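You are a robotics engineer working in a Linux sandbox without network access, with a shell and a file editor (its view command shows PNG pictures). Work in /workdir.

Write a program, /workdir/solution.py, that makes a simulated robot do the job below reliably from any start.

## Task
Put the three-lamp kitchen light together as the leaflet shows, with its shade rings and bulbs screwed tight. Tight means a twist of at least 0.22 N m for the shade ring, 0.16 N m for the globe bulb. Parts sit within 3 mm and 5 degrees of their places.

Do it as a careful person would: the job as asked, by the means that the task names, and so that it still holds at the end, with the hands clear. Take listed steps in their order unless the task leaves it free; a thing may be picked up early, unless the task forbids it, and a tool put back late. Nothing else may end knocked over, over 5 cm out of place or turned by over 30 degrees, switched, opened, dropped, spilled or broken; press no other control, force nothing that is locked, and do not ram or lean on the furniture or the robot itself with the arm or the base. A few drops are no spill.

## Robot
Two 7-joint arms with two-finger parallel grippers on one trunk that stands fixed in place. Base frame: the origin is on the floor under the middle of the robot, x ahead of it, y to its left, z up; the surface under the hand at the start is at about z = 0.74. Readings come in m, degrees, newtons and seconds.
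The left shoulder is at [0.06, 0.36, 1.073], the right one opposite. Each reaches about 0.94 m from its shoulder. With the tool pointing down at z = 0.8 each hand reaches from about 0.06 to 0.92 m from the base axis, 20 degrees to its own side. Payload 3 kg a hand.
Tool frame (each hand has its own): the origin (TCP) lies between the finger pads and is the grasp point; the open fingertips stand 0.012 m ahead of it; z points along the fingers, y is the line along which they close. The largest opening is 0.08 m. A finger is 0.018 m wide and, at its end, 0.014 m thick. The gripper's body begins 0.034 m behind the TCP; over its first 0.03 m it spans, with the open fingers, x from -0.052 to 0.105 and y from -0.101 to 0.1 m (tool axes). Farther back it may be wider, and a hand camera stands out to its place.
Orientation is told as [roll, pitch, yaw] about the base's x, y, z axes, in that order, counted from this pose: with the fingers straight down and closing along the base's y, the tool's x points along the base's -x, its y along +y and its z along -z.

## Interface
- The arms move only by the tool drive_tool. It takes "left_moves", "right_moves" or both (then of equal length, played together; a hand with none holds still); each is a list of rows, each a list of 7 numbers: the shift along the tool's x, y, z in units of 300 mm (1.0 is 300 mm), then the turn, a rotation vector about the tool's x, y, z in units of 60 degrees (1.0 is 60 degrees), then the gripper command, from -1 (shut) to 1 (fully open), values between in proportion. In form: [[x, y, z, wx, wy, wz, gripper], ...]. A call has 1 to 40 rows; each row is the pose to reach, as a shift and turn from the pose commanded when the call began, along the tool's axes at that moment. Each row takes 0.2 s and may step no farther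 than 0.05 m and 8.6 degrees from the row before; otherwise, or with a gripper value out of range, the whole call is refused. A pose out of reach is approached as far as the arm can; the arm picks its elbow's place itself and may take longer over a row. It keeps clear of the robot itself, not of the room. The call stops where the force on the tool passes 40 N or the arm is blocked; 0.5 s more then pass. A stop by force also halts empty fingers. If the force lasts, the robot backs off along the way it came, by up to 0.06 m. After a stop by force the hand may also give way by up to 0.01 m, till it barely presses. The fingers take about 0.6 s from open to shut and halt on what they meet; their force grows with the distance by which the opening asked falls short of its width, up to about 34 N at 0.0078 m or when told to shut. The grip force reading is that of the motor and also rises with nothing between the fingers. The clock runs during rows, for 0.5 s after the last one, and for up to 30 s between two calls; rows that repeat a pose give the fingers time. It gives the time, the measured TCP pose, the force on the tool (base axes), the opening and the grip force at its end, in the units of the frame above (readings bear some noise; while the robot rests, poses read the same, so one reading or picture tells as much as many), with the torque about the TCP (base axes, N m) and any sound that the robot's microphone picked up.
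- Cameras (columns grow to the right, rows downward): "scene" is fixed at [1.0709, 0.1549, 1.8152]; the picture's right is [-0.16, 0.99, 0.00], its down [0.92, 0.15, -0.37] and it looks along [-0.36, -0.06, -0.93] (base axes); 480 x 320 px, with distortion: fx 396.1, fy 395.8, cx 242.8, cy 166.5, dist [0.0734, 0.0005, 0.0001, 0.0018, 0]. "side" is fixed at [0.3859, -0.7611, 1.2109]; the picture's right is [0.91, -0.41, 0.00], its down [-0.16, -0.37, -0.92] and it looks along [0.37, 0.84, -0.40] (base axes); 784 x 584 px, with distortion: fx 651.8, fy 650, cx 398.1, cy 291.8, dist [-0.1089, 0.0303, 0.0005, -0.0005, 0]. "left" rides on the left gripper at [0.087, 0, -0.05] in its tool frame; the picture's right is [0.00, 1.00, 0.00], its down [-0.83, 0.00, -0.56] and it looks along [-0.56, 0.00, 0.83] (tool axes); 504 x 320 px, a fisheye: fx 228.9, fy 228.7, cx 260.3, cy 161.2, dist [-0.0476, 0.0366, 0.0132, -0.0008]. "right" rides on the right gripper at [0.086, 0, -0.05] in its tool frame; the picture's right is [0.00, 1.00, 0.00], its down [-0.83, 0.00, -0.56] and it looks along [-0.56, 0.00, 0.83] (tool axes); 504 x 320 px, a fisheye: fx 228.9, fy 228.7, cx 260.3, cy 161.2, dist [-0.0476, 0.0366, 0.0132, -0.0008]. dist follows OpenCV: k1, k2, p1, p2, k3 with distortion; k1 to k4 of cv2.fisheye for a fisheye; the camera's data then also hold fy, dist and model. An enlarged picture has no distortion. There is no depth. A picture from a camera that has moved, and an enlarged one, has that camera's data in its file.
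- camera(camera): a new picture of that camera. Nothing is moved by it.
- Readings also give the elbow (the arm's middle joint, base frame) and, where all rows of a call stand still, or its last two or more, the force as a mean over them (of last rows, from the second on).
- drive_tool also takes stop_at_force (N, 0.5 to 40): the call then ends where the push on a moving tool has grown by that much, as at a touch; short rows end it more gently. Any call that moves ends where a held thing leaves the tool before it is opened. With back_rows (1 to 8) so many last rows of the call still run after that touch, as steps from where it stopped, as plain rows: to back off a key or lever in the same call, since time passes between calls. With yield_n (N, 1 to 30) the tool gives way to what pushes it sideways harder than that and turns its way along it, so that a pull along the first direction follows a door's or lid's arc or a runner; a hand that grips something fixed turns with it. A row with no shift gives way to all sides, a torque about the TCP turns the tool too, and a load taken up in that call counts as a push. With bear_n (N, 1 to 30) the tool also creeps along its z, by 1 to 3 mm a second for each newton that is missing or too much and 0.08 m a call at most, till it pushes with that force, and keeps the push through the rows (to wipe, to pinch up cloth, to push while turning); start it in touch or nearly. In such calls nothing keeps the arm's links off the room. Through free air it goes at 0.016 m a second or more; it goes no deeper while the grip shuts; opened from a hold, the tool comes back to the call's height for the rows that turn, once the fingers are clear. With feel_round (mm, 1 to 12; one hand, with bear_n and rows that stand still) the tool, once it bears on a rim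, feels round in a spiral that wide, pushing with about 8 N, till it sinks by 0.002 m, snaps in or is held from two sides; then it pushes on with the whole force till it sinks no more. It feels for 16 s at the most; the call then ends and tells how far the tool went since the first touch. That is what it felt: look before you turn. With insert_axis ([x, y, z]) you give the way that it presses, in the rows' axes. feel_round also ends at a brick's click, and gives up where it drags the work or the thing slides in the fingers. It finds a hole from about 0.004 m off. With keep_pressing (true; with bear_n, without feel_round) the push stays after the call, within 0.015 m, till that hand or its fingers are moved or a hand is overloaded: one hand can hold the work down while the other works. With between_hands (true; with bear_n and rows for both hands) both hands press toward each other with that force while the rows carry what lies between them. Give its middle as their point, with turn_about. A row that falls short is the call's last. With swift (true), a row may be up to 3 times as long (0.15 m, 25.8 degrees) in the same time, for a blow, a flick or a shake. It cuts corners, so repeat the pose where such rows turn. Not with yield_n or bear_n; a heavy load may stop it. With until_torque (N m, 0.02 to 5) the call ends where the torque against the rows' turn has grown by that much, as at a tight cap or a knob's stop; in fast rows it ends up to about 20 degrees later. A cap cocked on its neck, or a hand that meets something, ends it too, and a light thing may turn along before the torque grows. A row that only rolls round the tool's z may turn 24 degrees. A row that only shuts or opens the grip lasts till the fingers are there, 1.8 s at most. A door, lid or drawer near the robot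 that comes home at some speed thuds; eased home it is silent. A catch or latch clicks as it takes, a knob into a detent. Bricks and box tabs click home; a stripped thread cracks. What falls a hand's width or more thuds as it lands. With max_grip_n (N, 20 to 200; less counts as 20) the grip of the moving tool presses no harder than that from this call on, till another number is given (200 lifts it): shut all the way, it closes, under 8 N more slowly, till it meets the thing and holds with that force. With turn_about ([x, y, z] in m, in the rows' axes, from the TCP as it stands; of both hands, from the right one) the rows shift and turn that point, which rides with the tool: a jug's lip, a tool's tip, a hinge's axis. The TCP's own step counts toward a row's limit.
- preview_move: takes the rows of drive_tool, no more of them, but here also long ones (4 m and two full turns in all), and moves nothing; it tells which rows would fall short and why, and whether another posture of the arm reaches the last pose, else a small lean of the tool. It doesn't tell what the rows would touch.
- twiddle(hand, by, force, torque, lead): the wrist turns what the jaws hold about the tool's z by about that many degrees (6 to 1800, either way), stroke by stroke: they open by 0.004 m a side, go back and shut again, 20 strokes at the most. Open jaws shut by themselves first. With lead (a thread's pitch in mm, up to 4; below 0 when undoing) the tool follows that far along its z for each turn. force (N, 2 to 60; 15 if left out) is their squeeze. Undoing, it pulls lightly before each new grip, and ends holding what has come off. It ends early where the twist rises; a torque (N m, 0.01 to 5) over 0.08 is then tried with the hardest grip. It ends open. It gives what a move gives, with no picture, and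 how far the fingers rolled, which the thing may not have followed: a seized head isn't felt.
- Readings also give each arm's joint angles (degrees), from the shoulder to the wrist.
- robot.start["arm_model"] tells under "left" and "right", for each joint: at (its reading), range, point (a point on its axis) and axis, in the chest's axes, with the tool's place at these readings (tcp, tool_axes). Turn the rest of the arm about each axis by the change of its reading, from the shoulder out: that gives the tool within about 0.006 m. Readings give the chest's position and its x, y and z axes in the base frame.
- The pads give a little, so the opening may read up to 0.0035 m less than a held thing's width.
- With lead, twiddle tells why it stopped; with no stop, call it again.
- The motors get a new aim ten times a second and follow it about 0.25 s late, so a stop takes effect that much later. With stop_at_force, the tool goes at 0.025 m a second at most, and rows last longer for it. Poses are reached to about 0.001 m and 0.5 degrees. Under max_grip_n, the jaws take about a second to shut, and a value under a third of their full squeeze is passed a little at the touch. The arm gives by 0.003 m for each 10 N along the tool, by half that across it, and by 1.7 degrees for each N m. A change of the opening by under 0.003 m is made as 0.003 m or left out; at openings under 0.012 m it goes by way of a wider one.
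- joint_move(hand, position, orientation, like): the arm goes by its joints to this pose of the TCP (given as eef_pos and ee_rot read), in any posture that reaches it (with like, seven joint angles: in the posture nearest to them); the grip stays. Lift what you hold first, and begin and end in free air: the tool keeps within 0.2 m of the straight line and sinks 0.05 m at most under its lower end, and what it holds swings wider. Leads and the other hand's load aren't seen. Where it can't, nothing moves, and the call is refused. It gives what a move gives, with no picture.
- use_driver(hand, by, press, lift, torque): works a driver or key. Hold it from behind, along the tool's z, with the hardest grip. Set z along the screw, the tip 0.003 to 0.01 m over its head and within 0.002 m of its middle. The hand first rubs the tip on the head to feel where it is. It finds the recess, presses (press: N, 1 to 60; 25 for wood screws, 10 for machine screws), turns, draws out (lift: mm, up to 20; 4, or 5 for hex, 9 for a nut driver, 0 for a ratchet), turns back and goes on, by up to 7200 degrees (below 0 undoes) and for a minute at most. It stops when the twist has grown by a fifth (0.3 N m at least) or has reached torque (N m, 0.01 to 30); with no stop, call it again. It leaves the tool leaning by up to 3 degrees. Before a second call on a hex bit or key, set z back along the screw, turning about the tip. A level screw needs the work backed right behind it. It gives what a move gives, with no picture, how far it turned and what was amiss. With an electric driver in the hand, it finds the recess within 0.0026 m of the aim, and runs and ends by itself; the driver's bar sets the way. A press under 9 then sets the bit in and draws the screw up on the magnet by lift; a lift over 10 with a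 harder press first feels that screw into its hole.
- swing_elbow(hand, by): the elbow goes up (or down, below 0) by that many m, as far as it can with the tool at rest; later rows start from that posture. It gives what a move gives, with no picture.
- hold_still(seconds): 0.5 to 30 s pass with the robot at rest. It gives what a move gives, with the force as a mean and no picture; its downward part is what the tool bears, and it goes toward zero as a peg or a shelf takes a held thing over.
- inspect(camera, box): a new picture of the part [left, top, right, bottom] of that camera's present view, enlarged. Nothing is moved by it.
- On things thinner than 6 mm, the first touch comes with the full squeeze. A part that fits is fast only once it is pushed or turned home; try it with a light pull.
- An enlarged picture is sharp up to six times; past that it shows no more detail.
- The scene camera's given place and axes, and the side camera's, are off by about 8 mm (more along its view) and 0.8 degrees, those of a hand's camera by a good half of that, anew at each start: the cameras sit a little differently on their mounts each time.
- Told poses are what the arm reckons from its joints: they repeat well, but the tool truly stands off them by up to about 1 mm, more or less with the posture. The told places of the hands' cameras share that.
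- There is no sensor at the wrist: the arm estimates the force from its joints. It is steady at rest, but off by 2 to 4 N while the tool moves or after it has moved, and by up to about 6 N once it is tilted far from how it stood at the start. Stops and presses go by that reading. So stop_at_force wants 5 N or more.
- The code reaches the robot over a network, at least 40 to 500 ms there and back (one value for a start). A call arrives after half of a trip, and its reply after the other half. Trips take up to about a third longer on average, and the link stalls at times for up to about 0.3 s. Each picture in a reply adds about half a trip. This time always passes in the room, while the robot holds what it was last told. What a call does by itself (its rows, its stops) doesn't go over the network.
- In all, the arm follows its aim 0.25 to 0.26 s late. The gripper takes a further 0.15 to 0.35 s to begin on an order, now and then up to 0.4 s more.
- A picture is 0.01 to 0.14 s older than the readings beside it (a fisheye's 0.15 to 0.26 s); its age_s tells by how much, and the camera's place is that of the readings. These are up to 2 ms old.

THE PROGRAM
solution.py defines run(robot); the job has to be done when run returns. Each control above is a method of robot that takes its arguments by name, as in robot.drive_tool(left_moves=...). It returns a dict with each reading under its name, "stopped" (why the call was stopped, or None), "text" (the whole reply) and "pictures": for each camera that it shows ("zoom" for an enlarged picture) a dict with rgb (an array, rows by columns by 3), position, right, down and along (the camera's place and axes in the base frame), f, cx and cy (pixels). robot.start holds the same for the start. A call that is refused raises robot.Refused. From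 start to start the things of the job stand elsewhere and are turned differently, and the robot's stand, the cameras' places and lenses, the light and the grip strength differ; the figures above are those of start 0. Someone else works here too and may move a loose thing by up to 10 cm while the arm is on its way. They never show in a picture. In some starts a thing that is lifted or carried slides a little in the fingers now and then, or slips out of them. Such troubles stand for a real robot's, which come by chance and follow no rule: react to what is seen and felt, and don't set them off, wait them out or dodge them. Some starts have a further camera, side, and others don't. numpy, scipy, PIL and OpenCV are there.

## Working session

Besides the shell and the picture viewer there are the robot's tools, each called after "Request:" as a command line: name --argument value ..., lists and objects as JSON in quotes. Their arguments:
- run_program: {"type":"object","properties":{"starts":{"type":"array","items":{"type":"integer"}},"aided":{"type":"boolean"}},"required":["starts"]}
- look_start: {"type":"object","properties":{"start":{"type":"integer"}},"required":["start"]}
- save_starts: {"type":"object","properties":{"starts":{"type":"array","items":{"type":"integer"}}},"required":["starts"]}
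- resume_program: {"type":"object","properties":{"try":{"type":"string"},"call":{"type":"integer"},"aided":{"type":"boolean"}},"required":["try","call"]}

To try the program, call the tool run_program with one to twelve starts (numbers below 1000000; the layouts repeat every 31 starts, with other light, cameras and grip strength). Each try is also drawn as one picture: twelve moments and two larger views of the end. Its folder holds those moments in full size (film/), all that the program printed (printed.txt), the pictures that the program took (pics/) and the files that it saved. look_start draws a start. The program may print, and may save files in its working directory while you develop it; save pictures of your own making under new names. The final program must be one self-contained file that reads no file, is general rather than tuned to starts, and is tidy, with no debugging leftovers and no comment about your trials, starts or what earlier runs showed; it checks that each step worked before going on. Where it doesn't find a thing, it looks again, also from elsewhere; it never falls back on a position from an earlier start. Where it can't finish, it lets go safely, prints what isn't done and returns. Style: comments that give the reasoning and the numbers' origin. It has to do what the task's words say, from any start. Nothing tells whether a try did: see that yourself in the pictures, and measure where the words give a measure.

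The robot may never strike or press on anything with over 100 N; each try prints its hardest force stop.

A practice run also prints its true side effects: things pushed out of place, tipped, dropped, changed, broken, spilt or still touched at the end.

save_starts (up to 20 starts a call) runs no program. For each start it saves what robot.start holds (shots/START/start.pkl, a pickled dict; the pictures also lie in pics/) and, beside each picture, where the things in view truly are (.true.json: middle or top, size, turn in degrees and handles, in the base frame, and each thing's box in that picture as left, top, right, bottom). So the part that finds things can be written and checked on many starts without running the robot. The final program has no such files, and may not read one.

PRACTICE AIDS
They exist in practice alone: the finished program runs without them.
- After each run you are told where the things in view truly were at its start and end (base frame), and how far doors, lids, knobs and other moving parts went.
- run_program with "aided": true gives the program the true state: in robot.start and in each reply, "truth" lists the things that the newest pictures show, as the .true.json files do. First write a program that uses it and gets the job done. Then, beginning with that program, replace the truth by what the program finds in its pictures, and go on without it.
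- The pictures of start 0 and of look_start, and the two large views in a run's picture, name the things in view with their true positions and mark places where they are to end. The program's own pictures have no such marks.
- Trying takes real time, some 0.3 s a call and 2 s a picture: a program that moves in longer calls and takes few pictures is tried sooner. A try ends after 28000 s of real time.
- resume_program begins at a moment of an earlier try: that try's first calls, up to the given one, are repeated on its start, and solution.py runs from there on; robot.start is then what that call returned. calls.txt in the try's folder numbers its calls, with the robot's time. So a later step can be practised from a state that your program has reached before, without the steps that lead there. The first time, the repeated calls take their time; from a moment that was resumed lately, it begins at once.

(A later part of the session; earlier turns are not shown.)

Request:
run_program --starts '[312,313,314,315,316,317,318,319,320,321,322,323]'

```text
start 312: the program ran to its end; ended at 852 s after 472 calls; force stops 0; side effects: none; picture: runs/030_start312/film.png
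truly, at the start (base frame, m): three-lamp light bar middle [0.811, 0.134, 0.793], turned -83.0 degrees; brass sleeve middle [0.615, 0.335, 0.757], turned -91.0 degrees; barn shade middle [0.649, 0.462, 0.757], turned -93.0 degrees; brass sleeve middle [0.593, 0.262, 0.757], turned -75.0 degrees; barn shade middle [0.843, 0.493, 0.757], turned -104.0 degrees; brass sleeve middle [0.677, 0.18, 0.757], turned -69.0 degrees; barn shade middle [0.901, -0.269, 0.757], turned -85.0 degrees; shade ring middle [0.678, 0.092, 0.748], turned -87.0 degrees; globe bulb middle [0.667, -0.224, 0.783], turned -79.0 degrees; shade ring middle [0.665, 0.012, 0.748], turned -87.0 degrees; globe bulb middle [0.679, -0.288, 0.783], turned -79.0 degrees; shade ring middle [0.649, -0.101, 0.748], turned -81.0 degrees; globe bulb middle [0.691, -0.352, 0.783], turned -79.0 degrees; bulb holder card middle [0.679, -0.288, 0.752], turned -79.0 degrees
truly, at the end (base frame, m): three-lamp light bar middle [0.773, 0.153, 0.793], turned -99.0 degrees; brass sleeve middle [0.797, 0.316, 0.811], turned -129.0 degrees; barn shade middle [0.773, 0.154, 0.846], turned -120.0 degrees; brass sleeve middle [0.773, 0.153, 0.811], turned -112.0 degrees; barn shade middle [0.797, 0.316, 0.846], turned -120.0 degrees; brass sleeve middle [0.748, -0.01, 0.811], turned -52.0 degrees; barn shade middle [0.748, -0.01, 0.846], turned -65.0 degrees; shade ring middle [0.773, 0.153, 0.839], turned 67.0 degrees; globe bulb middle [0.798, 0.316, 0.862], turned -33.0 degrees; shade ring middle [0.798, 0.316, 0.839], turned 32.0 degrees; globe bulb middle [0.773, 0.153, 0.862], turned 7.0 degrees; shade ring middle [0.748, -0.01, 0.839], turned 76.0 degrees; globe bulb middle [0.748, -0.01, 0.862], turned -53.0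 degrees; bulb holder card middle [0.679, -0.288, 0.752], turned -79.0 degrees
The right ring took a twist of 0.40 N m.
The middle ring took a twist of 0.58 N m.
The left ring took a twist of 0.48 N m.
The left bulb took a twist of 0.66 N m.
The middle bulb took a twist of 0.47 N m.
The right bulb took a twist of 0.47 N m.
The light is assembled, with rings and bulbs tight.

start 313: the program ran to its end; ended at 930 s after 397 calls; force stops 0; side effects: none; picture: runs/030_start313/film.png
truly, at the start (base frame, m): three-lamp light bar middle [0.788, 0.097, 0.793], turned -79.0 degrees; brass sleeve middle [0.641, 0.334, 0.757], turned -89.0 degrees; barn shade middle [0.653, 0.47, 0.757], turned -82.0 degrees; brass sleeve middle [0.616, 0.256, 0.757], turned -109.0 degrees; barn shade middle [0.841, 0.471, 0.757], turned -75.0 degrees; brass sleeve middle [0.622, 0.176, 0.757], turned -91.0 degrees; barn shade middle [0.778, -0.26, 0.757], turned -57.0 degrees; shade ring middle [0.634, 0.084, 0.748], turned -89.0 degrees; globe bulb middle [0.61, -0.19, 0.783], turned -94.0 degrees; shade ring middle [0.616, -0.001, 0.748], turned -88.0 degrees; globe bulb middle [0.605, -0.255, 0.783], turned -94.0 degrees; shade ring middle [0.649, -0.1, 0.748], turned -107.0 degrees; globe bulb middle [0.6, -0.32, 0.783], turned -94.0 degrees; bulb holder card middle [0.605, -0.255, 0.752], turned -94.0 degrees
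truly, at the end (base frame, m): three-lamp light bar middle [0.785, 0.156, 0.793], turned -100.0 degrees; brass sleeve middle [0.816, 0.318, 0.811], turned -120.0 degrees; barn shade middle [0.785, 0.156, 0.846], turned -112.0 degrees; brass sleeve middle [0.786, 0.155, 0.811], turned -145.0 degrees; barn shade middle [0.815, 0.318, 0.846], turned -83.0 degrees; brass sleeve middle [0.755, -0.007, 0.811], turned -83.0 degrees; barn shade middle [0.755, -0.007, 0.846], turned -75.0 degrees; shade ring middle [0.785, 0.156, 0.839], turned 80.0 degrees; globe bulb middle [0.815, 0.318, 0.862], turned -35.0 degrees; shade ring middle [0.815, 0.318, 0.839], turned 115.0 degrees; globe bulb middle [0.785, 0.156, 0.862], turned -50.0 degrees; shade ring middle [0.755, -0.007, 0.839], turned 63.0 degrees; globe bulb middle [0.755, -0.007, 0.862], turned -71.0 degrees; bulb holder card middle [0.605, -0.255, 0.752], turned -94.0 degrees
The right ring took a twist of 0.52 N m.
The middle ring took a twist of 0.56 N m.
The left ring took a twist of 0.54 N m.
The left bulb took a twist of 0.85 N m.
The middle bulb took a twist of 1.08 N m.
The right bulb took a twist of 0.98 N m.
The light is assembled, with rings and bulbs tight.

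start 314: the program ran to its end; ended at 794 s after 402 calls; force stops 0; side effects: none; picture: runs/030_start314/film.png
truly, at the start (base frame, m): three-lamp light bar middle [0.83, 0.12, 0.793], turned -80.0 degrees; brass sleeve middle [0.622, 0.347, 0.757], turned -113.0 degrees; barn shade middle [0.673, 0.495, 0.757], turned -94.0 degrees; brass sleeve middle [0.629, 0.253, 0.757], turned -81.0 degrees; barn shade middle [0.9, 0.459, 0.757], turned -81.0 degrees; brass sleeve middle [0.702, 0.248, 0.757], turned -83.0 degrees; barn shade middle [0.766, -0.246, 0.757], turned -100.0 degrees; shade ring middle [0.644, 0.101, 0.748], turned -72.0 degrees; globe bulb middle [0.602, -0.155, 0.783], turned -91.0 degrees; shade ring middle [0.659, 0.015, 0.748], turned -69.0 degrees; globe bulb middle [0.6, -0.22, 0.783], turned -91.0 degrees; shade ring middle [0.658, -0.067, 0.748], turned -81.0 degrees; globe bulb middle [0.599, -0.285, 0.783], turned -91.0 degrees; bulb holder card middle [0.6, -0.22, 0.752], turned -91.0 degrees
truly, at the end (base frame, m): three-lamp light bar middle [0.794, 0.154, 0.793], turned -104.0 degrees; brass sleeve middle [0.795, 0.154, 0.811], turned -134.0 degrees; barn shade middle [0.795, 0.153, 0.846], turned -118.0 degrees; brass sleeve middle [0.835, 0.313, 0.811], turned -66.0 degrees; barn shade middle [0.833, 0.314, 0.846], turned -91.0 degrees; brass sleeve middle [0.755, -0.007, 0.811], turned -101.0 degrees; barn shade middle [0.754, -0.007, 0.846], turned -115.0 degrees; shade ring middle [0.794, 0.154, 0.839], turned 102.0 degrees; globe bulb middle [0.834, 0.314, 0.862], turned -33.0 degrees; shade ring middle [0.834, 0.314, 0.839], turned 140.0 degrees; globe bulb middle [0.794, 0.154,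 0.862], turned -49.0 degrees; shade ring middle [0.754, -0.006, 0.839], turned 96.0 degrees; globe bulb middle [0.754, -0.006, 0.862], turned -72.0 degrees; bulb holder card middle [0.6, -0.22, 0.752], turned -91.0 degrees
Setback: the sleeve is no longer where it was
The right ring took a twist of 0.51 N m.
The middle ring took a twist of 0.70 N m.
The left ring took a twist of 0.65 N m.
The left bulb took a twist of 0.60 N m.
The middle bulb took a twist of 0.81 N m.
The right bulb took a twist of 0.40 N m.
The light is assembled, with rings and bulbs tight.

start 315: the program ran to its end; ended at 795 s after 396 calls; force stops 0; side effects: none; picture: runs/030_start315/film.png
truly, at the start (base frame, m): three-lamp light bar middle [0.785, 0.079, 0.793], turned -92.0 degrees; brass sleeve middle [0.654, 0.321, 0.757], turned -91.0 degrees; barn shade middle [0.638, 0.464, 0.757], turned -83.0 degrees; brass sleeve middle [0.637, 0.24, 0.757], turned -89.0 degrees; barn shade middle [0.879, 0.474, 0.757], turned -93.0 degrees; brass sleeve middle [0.676, 0.17, 0.757], turned -98.0 degrees; barn shade middle [0.831, -0.259, 0.757], turned -78.0 degrees; shade ring middle [0.633, 0.087, 0.748], turned -108.0 degrees; globe bulb middle [0.612, -0.161, 0.783], turned -84.0 degrees; shade ring middle [0.669, 0.006, 0.748], turned -100.0 degrees; globe bulb middle [0.619, -0.225, 0.783], turned -84.0 degrees; shade ring middle [0.633, -0.077, 0.748], turned -93.0 degrees; globe bulb middle [0.626, -0.29, 0.783], turned -84.0 degrees; bulb holder card middle [0.619, -0.225, 0.752], turned -84.0 degrees
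truly, at the end (base frame, m): three-lamp light bar middle [0.791, 0.149, 0.793], turned -107.0 degrees; brass sleeve middle [0.84, 0.307, 0.811], turned -92.0 degrees; barn shade middle [0.791, 0.149, 0.846], turned -111.0 degrees; brass sleeve middle [0.791, 0.149, 0.811], turned -58.0 degrees; barn shade middle [0.839, 0.307, 0.846], turned -106.0 degrees; brass sleeve middle [0.742, -0.008, 0.811], turned -104.0 degrees; barn shade middle [0.742, -0.008, 0.846], turned -80.0 degrees; shade ring middle [0.839, 0.307, 0.839], turned 66.0 degrees; globe bulb middle [0.839, 0.307, 0.862], turned -39.0 degrees; shade ring middle [0.791, 0.149, 0.839], turned 67.0 degrees; globe bulb middle [0.791, 0.149, 0.862], turned -54.0 degrees; shade ring middle [0.742, -0.008, 0.839], turned 4.0 degrees; globe bulb middle [0.742, -0.008, 0.862], turned -64.0 degrees; bulb holder card middle [0.619, -0.225, 0.752], turned -84.0 degrees
The right ring took a twist of 0.64 N m.
The middle ring took a twist of 0.61 N m.
The left ring took a twist of 0.51 N m.
The left bulb took a twist of 0.95 N m.
The middle bulb took a twist of 0.88 N m.
The right bulb took a twist of 0.51 N m.
The light is assembled, with rings and bulbs tight.

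start 316: the program ran to its end; ended at 810 s after 444 calls; force stops 0; side effects: none; picture: runs/030_start316/film.png
truly, at the start (base frame, m): three-lamp light bar middle [0.809, 0.119, 0.793], turned -90.0 degrees; brass sleeve middle [0.702, 0.322, 0.757], turned -79.0 degrees; barn shade middle [0.663, 0.463, 0.757], turned -78.0 degrees; brass sleeve middle [0.616, 0.259, 0.757], turned -108.0 degrees; barn shade middle [0.936, 0.49, 0.757], turned -88.0 degrees; brass sleeve middle [0.723, 0.138, 0.757], turned -85.0 degrees; barn shade middle [0.871, -0.29, 0.757], turned -71.0 degrees; shade ring middle [0.634, 0.175, 0.748], turned -79.0 degrees; globe bulb middle [0.678, -0.19, 0.783], turned -110.0 degrees; shade ring middle [0.608, 0.069, 0.748], turned -73.0 degrees; globe bulb middle [0.657, -0.251, 0.783], turned -110.0 degrees; shade ring middle [0.605, -0.042, 0.748], turned -111.0 degrees; globe bulb middle [0.635, -0.312, 0.783], turned -110.0 degrees; bulb holder card middle [0.657, -0.251, 0.752], turned -110.0 degrees
truly, at the end (base frame, m): three-lamp light bar middle [0.795, 0.144, 0.793], turned -106.0 degrees; brass sleeve middle [0.841, 0.303, 0.811], turned -79.0 degrees; barn shade middle [0.795, 0.145, 0.846], turned -102.0 degrees; brass sleeve middle [0.795, 0.144, 0.811], turned -95.0 degrees; barn shade middle [0.839, 0.304, 0.846], turned -106.0 degrees; brass sleeve middle [0.75, -0.014, 0.811], turned -137.0 degrees; barn shade middle [0.75, -0.015, 0.846], turned -50.0 degrees; shade ring middle [0.795, 0.144, 0.839], turned 93.0 degrees; globe bulb middle [0.84, 0.303, 0.862], turned -36.0 degrees; shade ring middle [0.84, 0.303, 0.839], turned 123.0 degrees; globe bulb middle [0.795, 0.144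, 0.862], turned -66.0 degrees; shade ring middle [0.75, -0.014, 0.839], turned 52.0 degrees; globe bulb middle [0.75, -0.014, 0.862], turned -87.0 degrees; bulb holder card middle [0.657, -0.251, 0.752], turned -110.0 degrees
Setback: the shade is no longer where it was
The right ring took a twist of 0.49 N m.
The middle ring took a twist of 0.80 N m.
The left ring took a twist of 0.42 N m.
The left bulb took a twist of 0.88 N m.
The middle bulb took a twist of 0.66 N m.
The right bulb took a twist of 0.78 N m.
The light is assembled, with rings and bulbs tight.

start 317: the program ran to its end; ended at 848 s after 425 calls; force stops 0; side effects: none; picture: runs/030_start317/film.png
truly, at the start (base frame, m): three-lamp light bar middle [0.763, 0.065, 0.793], turned -87.0 degrees; brass sleeve middle [0.745, 0.344, 0.757], turned -79.0 degrees; barn shade middle [0.664, 0.52, 0.757], turned -76.0 degrees; brass sleeve middle [0.627, 0.273, 0.757], turned -70.0 degrees; barn shade middle [0.862, 0.508, 0.757], turned -81.0 degrees; brass sleeve middle [0.607, 0.168, 0.757], turned -78.0 degrees; barn shade middle [0.839, -0.286, 0.757], turned -93.0 degrees; shade ring middle [0.592, 0.085, 0.748], turned -85.0 degrees; globe bulb middle [0.645, -0.2, 0.783], turned -97.0 degrees; shade ring middle [0.641, 0.002, 0.748], turned -100.0 degrees; globe bulb middle [0.636, -0.264, 0.783], turned -97.0 degrees; shade ring middle [0.641, -0.072, 0.748], turned -90.0 degrees; globe bulb middle [0.628, -0.329, 0.783], turned -97.0 degrees; bulb holder card middle [0.636, -0.264, 0.752], turned -97.0 degrees
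truly, at the end (base frame, m): three-lamp light bar middle [0.765, 0.161, 0.793], turned -94.0 degrees; brass sleeve middle [0.755, -0.004, 0.811], turned -41.0 degrees; barn shade middle [0.765, 0.161, 0.846], turned -109.0 degrees; brass sleeve middle [0.765, 0.161, 0.811], turned -78.0 degrees; barn shade middle [0.775, 0.326, 0.846], turned -97.0 degrees; brass sleeve middle [0.776, 0.325, 0.811], turned -69.0 degrees; barn shade middle [0.755, -0.005, 0.846], turned -97.0 degrees; shade ring middle [0.775, 0.325, 0.839], turned 89.0 degrees; globe bulb middle [0.775, 0.325, 0.862], turned -39.0 degrees; shade ring middle [0.765, 0.161, 0.839], turned 100.0 degrees; globe bulb middle [0.765, 0.161, 0.862], turned -42.0 degrees; shade ring middle [0.755, -0.004, 0.839], turned 47.0 degrees; globe bulb middle [0.755, -0.004, 0.862], turned -74.0 degrees; bulb holder card middle [0.636, -0.264, 0.752], turned -97.0 degrees
The right ring took a twist of 0.53 N m.
Setback: the ring is no longer where it was
The middle ring took a twist of 0.88 N m.
The left ring took a twist of 0.79 N m.
The left bulb took a twist of 0.74 N m.
The middle bulb took a twist of 0.61 N m.
The right bulb took a twist of 0.81 N m.
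The light is assembled, with rings and bulbs tight.

start 318: the program ran to its end; ended at 786 s after 404 calls; force stops 0; side effects: none; picture: runs/030_start318/film.png
truly, at the start (base frame, m): three-lamp light bar middle [0.822, 0.108, 0.793], turned -91.0 degrees; brass sleeve middle [0.623, 0.337, 0.757], turned -120.0 degrees; barn shade middle [0.655, 0.508, 0.757], turned -79.0 degrees; brass sleeve middle [0.702, 0.268, 0.757], turned -76.0 degrees; barn shade middle [0.883, 0.468, 0.757], turned -79.0 degrees; brass sleeve middle [0.72, 0.039, 0.757], turned -56.0 degrees; barn shade middle [0.909, -0.246, 0.757], turned -82.0 degrees; shade ring middle [0.6, 0.164, 0.748], turned -82.0 degrees; globe bulb middle [0.609, -0.202, 0.783], turned -70.0 degrees; shade ring middle [0.627, 0.021, 0.748], turned -96.0 degrees; globe bulb middle [0.631, -0.263, 0.783], turned -70.0 degrees; shade ring middle [0.721, -0.05, 0.748], turned -125.0 degrees; globe bulb middle [0.653, -0.324, 0.783], turned -70.0 degrees; bulb holder card middle [0.631, -0.263, 0.752], turned -70.0 degrees
truly, at the end (base frame, m): three-lamp light bar middle [0.794, 0.155, 0.793], turned -104.0 degrees; brass sleeve middle [0.794, 0.156, 0.811], turned -133.0 degrees; barn shade middle [0.794, 0.155, 0.846], turned -110.0 degrees; brass sleeve middle [0.833, 0.315, 0.811], turned -72.0 degrees; barn shade middle [0.833, 0.315, 0.846], turned -88.0 degrees; brass sleeve middle [0.756, -0.006, 0.811], turned -64.0 degrees; barn shade middle [0.755, -0.006, 0.846], turned -64.0 degrees; shade ring middle [0.794, 0.155, 0.839], turned 93.0 degrees; globe bulb middle [0.833, 0.315, 0.862], turned -28.0 degrees; shade ring middle [0.833, 0.315, 0.839],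 turned 91.0 degrees; globe bulb middle [0.794, 0.155, 0.862], turned -31.0 degrees; shade ring middle [0.755, -0.005, 0.839], turned 30.0 degrees; globe bulb middle [0.755, -0.005, 0.862], turned -47.0 degrees; bulb holder card middle [0.631, -0.263, 0.752], turned -70.0 degrees
The right ring took a twist of 0.63 N m.
The middle ring took a twist of 0.79 N m.
The left ring took a twist of 0.75 N m.
The left bulb took a twist of 0.57 N m.
The middle bulb took a twist of 0.54 N m.
The right bulb took a twist of 0.53 N m.
The light is assembled, with rings and bulbs tight.

start 319: the program ran to its end; ended at 795 s after 390 calls; force stops 0; side effects: none; picture: runs/030_start319/film.png
truly, at the start (base frame, m): three-lamp light bar middle [0.779, 0.125, 0.793], turned -86.0 degrees; brass sleeve middle [0.665, 0.342, 0.757], turned -116.0 degrees; barn shade middle [0.665, 0.505, 0.757], turned -88.0 degrees; brass sleeve middle [0.6, 0.247, 0.757], turned -105.0 degrees; barn shade middle [0.929, 0.42, 0.757], turned -93.0 degrees; brass sleeve middle [0.676, 0.247, 0.757], turned -73.0 degrees; barn shade middle [0.84, -0.295, 0.757], turned -90.0 degrees; shade ring middle [0.673, 0.149, 0.748], turned -114.0 degrees; globe bulb middle [0.691, -0.175, 0.783], turned -106.0 degrees; shade ring middle [0.603, 0.012, 0.748], turned -59.0 degrees; globe bulb middle [0.672, -0.238, 0.783], turned -106.0 degrees; shade ring middle [0.668, -0.085, 0.748], turned -86.0 degrees; globe bulb middle [0.654, -0.3, 0.783], turned -106.0 degrees; bulb holder card middle [0.672, -0.238, 0.752], turned -106.0 degrees
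truly, at the end (base frame, m): three-lamp light bar middle [0.764, 0.187, 0.793], turned -98.0 degrees; brass sleeve middle [0.789, 0.35, 0.811], turned -114.0 degrees; barn shade middle [0.764, 0.188, 0.846], turned -115.0 degrees; brass sleeve middle [0.764, 0.188, 0.811], turned -107.0 degrees; barn shade middle [0.787, 0.351, 0.846], turned -78.0 degrees; brass sleeve middle [0.74, 0.024, 0.811], turned -89.0 degrees; barn shade middle [0.742, 0.024, 0.846], turned -93.0 degrees; shade ring middle [0.764, 0.187, 0.839], turned 56.0 degrees; globe bulb middle [0.788, 0.351, 0.862], turned -31.0 degrees; shade ring middle [0.788, 0.351, 0.839], turned 138.0 degrees; globe bulb middle [0.764, 0.187, 0.862], turned -40.0 degrees; shade ring middle [0.741, 0.024, 0.839], turned 55.0 degrees; globe bulb middle [0.741, 0.024, 0.862], turned -82.0 degrees; bulb holder card middle [0.672, -0.238, 0.752], turned -106.0 degrees
The right ring took a twist of 0.69 N m.
The middle ring took a twist of 0.69 N m.
The left ring took a twist of 0.57 N m.
The left bulb took a twist of 1.08 N m.
The middle bulb took a twist of 0.92 N m.
The right bulb took a twist of 0.76 N m.
The light is assembled, with rings and bulbs tight.

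start 320: the program ran to its end; ended at 803 s after 435 calls; force stops 0; side effects: none; picture: runs/030_start320/film.png
truly, at the start (base frame, m): three-lamp light bar middle [0.779, 0.07, 0.793], turned -99.0 degrees; brass sleeve middle [0.615, 0.331, 0.757], turned -112.0 degrees; barn shade middle [0.646, 0.499, 0.757], turned -89.0 degrees; brass sleeve middle [0.648, 0.242, 0.757], turned -84.0 degrees; barn shade middle [0.873, 0.492, 0.757], turned -71.0 degrees; brass sleeve middle [0.635, 0.168, 0.757], turned -108.0 degrees; barn shade middle [0.777, -0.298, 0.757], turned -89.0 degrees; shade ring middle [0.621, 0.084, 0.748], turned -84.0 degrees; globe bulb middle [0.65, -0.186, 0.783], turned -103.0 degrees; shade ring middle [0.61, 0.0, 0.748], turned -96.0 degrees; globe bulb middle [0.636, -0.25, 0.783], turned -103.0 degrees; shade ring middle [0.615, -0.089, 0.748], turned -80.0 degrees; globe bulb middle [0.621, -0.313, 0.783], turned -103.0 degrees; bulb holder card middle [0.636, -0.25, 0.752], turned -103.0 degrees
truly, at the end (base frame, m): three-lamp light bar middle [0.788, 0.134, 0.793], turned -105.0 degrees; brass sleeve middle [0.787, 0.134, 0.811], turned -127.0 degrees; barn shade middle [0.788, 0.135, 0.846], turned -120.0 degrees; brass sleeve middle [0.831, 0.293, 0.811], turned -74.0 degrees; barn shade middle [0.83, 0.294, 0.846], turned -85.0 degrees; brass sleeve middle [0.746, -0.025, 0.811], turned -77.0 degrees; barn shade middle [0.746, -0.026, 0.846], turned -99.0 degrees; shade ring middle [0.788, 0.134, 0.839], turned 104.0 degrees; globe bulb middle [0.83, 0.294, 0.862], turned -42.0 degrees; shade ring middle [0.83, 0.294, 0.839], turned 78.0 degrees; globe bulb middle [0.788, 0.134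, 0.862], turned -44.0 degrees; shade ring middle [0.746, -0.026, 0.839], turned 55.0 degrees; globe bulb middle [0.746, -0.026, 0.862], turned -81.0 degrees; bulb holder card middle [0.636, -0.25, 0.752], turned -103.0 degrees
Setback: the sleeve is no longer where it was
The right ring took a twist of 0.57 N m.
The middle ring took a twist of 0.65 N m.
The left ring took a twist of 0.56 N m.
The left bulb took a twist of 0.90 N m.
The middle bulb took a twist of 0.55 N m.
The right bulb took a twist of 0.53 N m.
The light is assembled, with rings and bulbs tight.

start 321: the program ran to its end; ended at 763 s after 412 calls; force stops 0; side effects: none; picture: runs/030_start321/film.png
truly, at the start (base frame, m): three-lamp light bar middle [0.825, 0.138, 0.793], turned -107.0 degrees; brass sleeve middle [0.598, 0.334, 0.757], turned -109.0 degrees; barn shade middle [0.644, 0.512, 0.757], turned -99.0 degrees; brass sleeve middle [0.61, 0.258, 0.757], turned -88.0 degrees; barn shade middle [0.823, 0.461, 0.757], turned -89.0 degrees; brass sleeve middle [0.654, 0.178, 0.757], turned -69.0 degrees; barn shade middle [0.901, -0.214, 0.757], turned -80.0 degrees; shade ring middle [0.655, 0.097, 0.748], turned -98.0 degrees; globe bulb middle [0.671, -0.166, 0.783], turned -109.0 degrees; shade ring middle [0.664, 0.002, 0.748], turned -101.0 degrees; globe bulb middle [0.65, -0.228, 0.783], turned -109.0 degrees; shade ring middle [0.588, -0.01, 0.748], turned -91.0 degrees; globe bulb middle [0.629, -0.29, 0.783], turned -109.0 degrees; bulb holder card middle [0.65, -0.228, 0.752], turned -109.0 degrees
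truly, at the end (base frame, m): three-lamp light bar middle [0.79, 0.137, 0.793], turned -108.0 degrees; brass sleeve middle [0.79, 0.138, 0.811], turned -88.0 degrees; barn shade middle [0.79, 0.138, 0.846], turned -131.0 degrees; brass sleeve middle [0.84, 0.295, 0.811], turned -83.0 degrees; barn shade middle [0.839, 0.295, 0.846], turned -107.0 degrees; brass sleeve middle [0.74, -0.019, 0.811], turned -51.0 degrees; barn shade middle [0.74, -0.019, 0.846], turned -63.0 degrees; shade ring middle [0.74, -0.02, 0.839], turned 65.0 degrees; globe bulb middle [0.84, 0.295, 0.862], turned -49.0 degrees; shade ring middle [0.79, 0.137, 0.839], turned 71.0 degrees; globe bulb middle [0.79, 0.137, 0.862], turned -45.0 degrees; shade ring middle [0.84, 0.295, 0.839], turned 111.0 degrees; globe bulb middle [0.74, -0.02, 0.862], turned -89.0 degrees; bulb holder card middle [0.65, -0.228, 0.752], turned -109.0 degrees
Setback: the left arm was stopped: stopped in row 5 (left hand): the held thing left the tool; the commanded pose is now the measured one
The right ring took a twist of 0.69 N m.
The middle ring took a twist of 0.77 N m.
The left ring took a twist of 0.52 N m.
The left bulb took a twist of 0.56 N m.
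The middle bulb took a twist of 0.73 N m.
The right bulb took a twist of 0.67 N m.
The light is assembled, with rings and bulbs tight.

start 322: the program ran to its end; ended at 803 s after 404 calls; force stops 0; side effects: none; picture: runs/030_start322/film.png
truly, at the start (base frame, m): three-lamp light bar middle [0.803, 0.134, 0.793], turned -86.0 degrees; brass sleeve middle [0.629, 0.336, 0.757], turned -85.0 degrees; barn shade middle [0.651, 0.487, 0.757], turned -96.0 degrees; brass sleeve middle [0.62, 0.245, 0.757], turned -76.0 degrees; barn shade middle [0.852, 0.47, 0.757], turned -84.0 degrees; brass sleeve middle [0.684, 0.173, 0.757], turned -93.0 degrees; barn shade middle [0.903, -0.28, 0.757], turned -66.0 degrees; shade ring middle [0.686, 0.088, 0.748], turned -75.0 degrees; globe bulb middle [0.655, -0.163, 0.783], turned -94.0 degrees; shade ring middle [0.667, -0.001, 0.748], turned -80.0 degrees; globe bulb middle [0.65, -0.228, 0.783], turned -94.0 degrees; shade ring middle [0.649, -0.083, 0.748], turned -89.0 degrees; globe bulb middle [0.646, -0.293, 0.783], turned -94.0 degrees; bulb holder card middle [0.65, -0.228, 0.752], turned -94.0 degrees
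truly, at the end (base frame, m): three-lamp light bar middle [0.793, 0.154, 0.793], turned -105.0 degrees; brass sleeve middle [0.793, 0.155, 0.811], turned -68.0 degrees; barn shade middle [0.792, 0.155, 0.846], turned -119.0 degrees; brass sleeve middle [0.835, 0.315, 0.811], turned -69.0 degrees; barn shade middle [0.834, 0.315, 0.846], turned -98.0 degrees; brass sleeve middle [0.751, -0.004, 0.811], turned -87.0 degrees; barn shade middle [0.75, -0.006, 0.846], turned -46.0 degrees; shade ring middle [0.793, 0.154, 0.839], turned 89.0 degrees; globe bulb middle [0.835, 0.314, 0.862], turned -32.0 degrees; shade ring middle [0.835, 0.314, 0.839], turned 98.0 degrees; globe bulb middle [0.793, 0.154, 0.862], turned -47.0 degrees; shade ring middle [0.75, -0.005, 0.839], turned 153.0 degrees; globe bulb middle [0.75, -0.005, 0.862], turned -73.0 degrees; bulb holder card middle [0.65, -0.228, 0.752], turned -94.0 degrees
The right ring took a twist of 0.56 N m.
The middle ring took a twist of 0.45 N m.
The left ring took a twist of 0.75 N m.
The left bulb took a twist of 0.56 N m.
The middle bulb took a twist of 0.63 N m.
The right bulb took a twist of 0.55 N m.
The light is assembled, with rings and bulbs tight.

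start 323: the program ran to its end; ended at 738 s after 387 calls; force stops 0; side effects: none; picture: runs/030_start323/film.png
truly, at the start (base frame, m): three-lamp light bar middle [0.771, 0.142, 0.793], turned -87.0 degrees; brass sleeve middle [0.597, 0.333, 0.757], turned -91.0 degrees; barn shade middle [0.668, 0.481, 0.757], turned -83.0 degrees; brass sleeve middle [0.668, 0.279, 0.757], turned -104.0 degrees; barn shade middle [0.84, 0.462, 0.757], turned -90.0 degrees; brass sleeve middle [0.669, 0.177, 0.757], turned -107.0 degrees; barn shade middle [0.81, -0.254, 0.757], turned -93.0 degrees; shade ring middle [0.594, 0.085, 0.748], turned -78.0 degrees; globe bulb middle [0.651, -0.185, 0.783], turned -105.0 degrees; shade ring middle [0.643, -0.001, 0.748], turned -81.0 degrees; globe bulb middle [0.634, -0.247, 0.783], turned -105.0 degrees; shade ring middle [0.626, -0.089, 0.748], turned -86.0 degrees; globe bulb middle [0.617, -0.31, 0.783], turned -105.0 degrees; bulb holder card middle [0.634, -0.247, 0.752], turned -105.0 degrees
truly, at the end (base frame, m): three-lamp light bar middle [0.771, 0.143, 0.793], turned -99.0 degrees; brass sleeve middle [0.77, 0.143, 0.811], turned -105.0 degrees; barn shade middle [0.77, 0.144, 0.846], turned -116.0 degrees; brass sleeve middle [0.797, 0.306, 0.811], turned -100.0 degrees; barn shade middle [0.795, 0.306, 0.846], turned -106.0 degrees; brass sleeve middle [0.744, -0.02, 0.811], turned -119.0 degrees; barn shade middle [0.745, -0.02, 0.846], turned -102.0 degrees; shade ring middle [0.771, 0.143, 0.839], turned 109.0 degrees; globe bulb middle [0.796, 0.306, 0.862], turned -37.0 degrees; shade ring middle [0.796, 0.306, 0.839], turned 128.0 degrees; globe bulb middle [0.771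, 0.143, 0.862], turned -46.0 degrees; shade ring middle [0.745, -0.02, 0.839], turned 51.0 degrees; globe bulb middle [0.745, -0.02, 0.862], turned -83.0 degrees; bulb holder card middle [0.634, -0.247, 0.752], turned -105.0 degrees
The right ring took a twist of 0.56 N m.
The middle ring took a twist of 0.42 N m.
The left ring took a twist of 0.51 N m.
The left bulb took a twist of 0.71 N m.
The middle bulb took a twist of 0.74 N m.
The right bulb took a twist of 0.64 N m.
The light is assembled, with rings and bulbs tight.
```

```bash
cd /workdir && cmp solution.py old/solution_028.py && echo same && wc -l solution.py && python3 -m py_compile solution.py && echo compiles && grep -nEi "truth|open\(|pickle|imwrite|\.save\(|debug|trial|start [0-9]|run [0-9]" solution.py; ls; ls -d */ | head -50
```

```text
same
1180 solution.py
compiles
478:    def open(self, width):
936:        arm.open(PARTS[held.kind].gape)
960:                arm.open(part.gape)
990:                arm.open(part.gape)
1011:        arm.open(PARTS[kind].gape)
1082:            arm.open(PARTS["socket"].gape)
1144:                arm.open(min(arm.width + 0.016, 0.08))
__pycache__
dev
old
pics
runs
shots
solution.py
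src
start0
tmp
__pycache__/
dev/
old/
pics/
runs/
shots/
src/
start0/
tmp/
```

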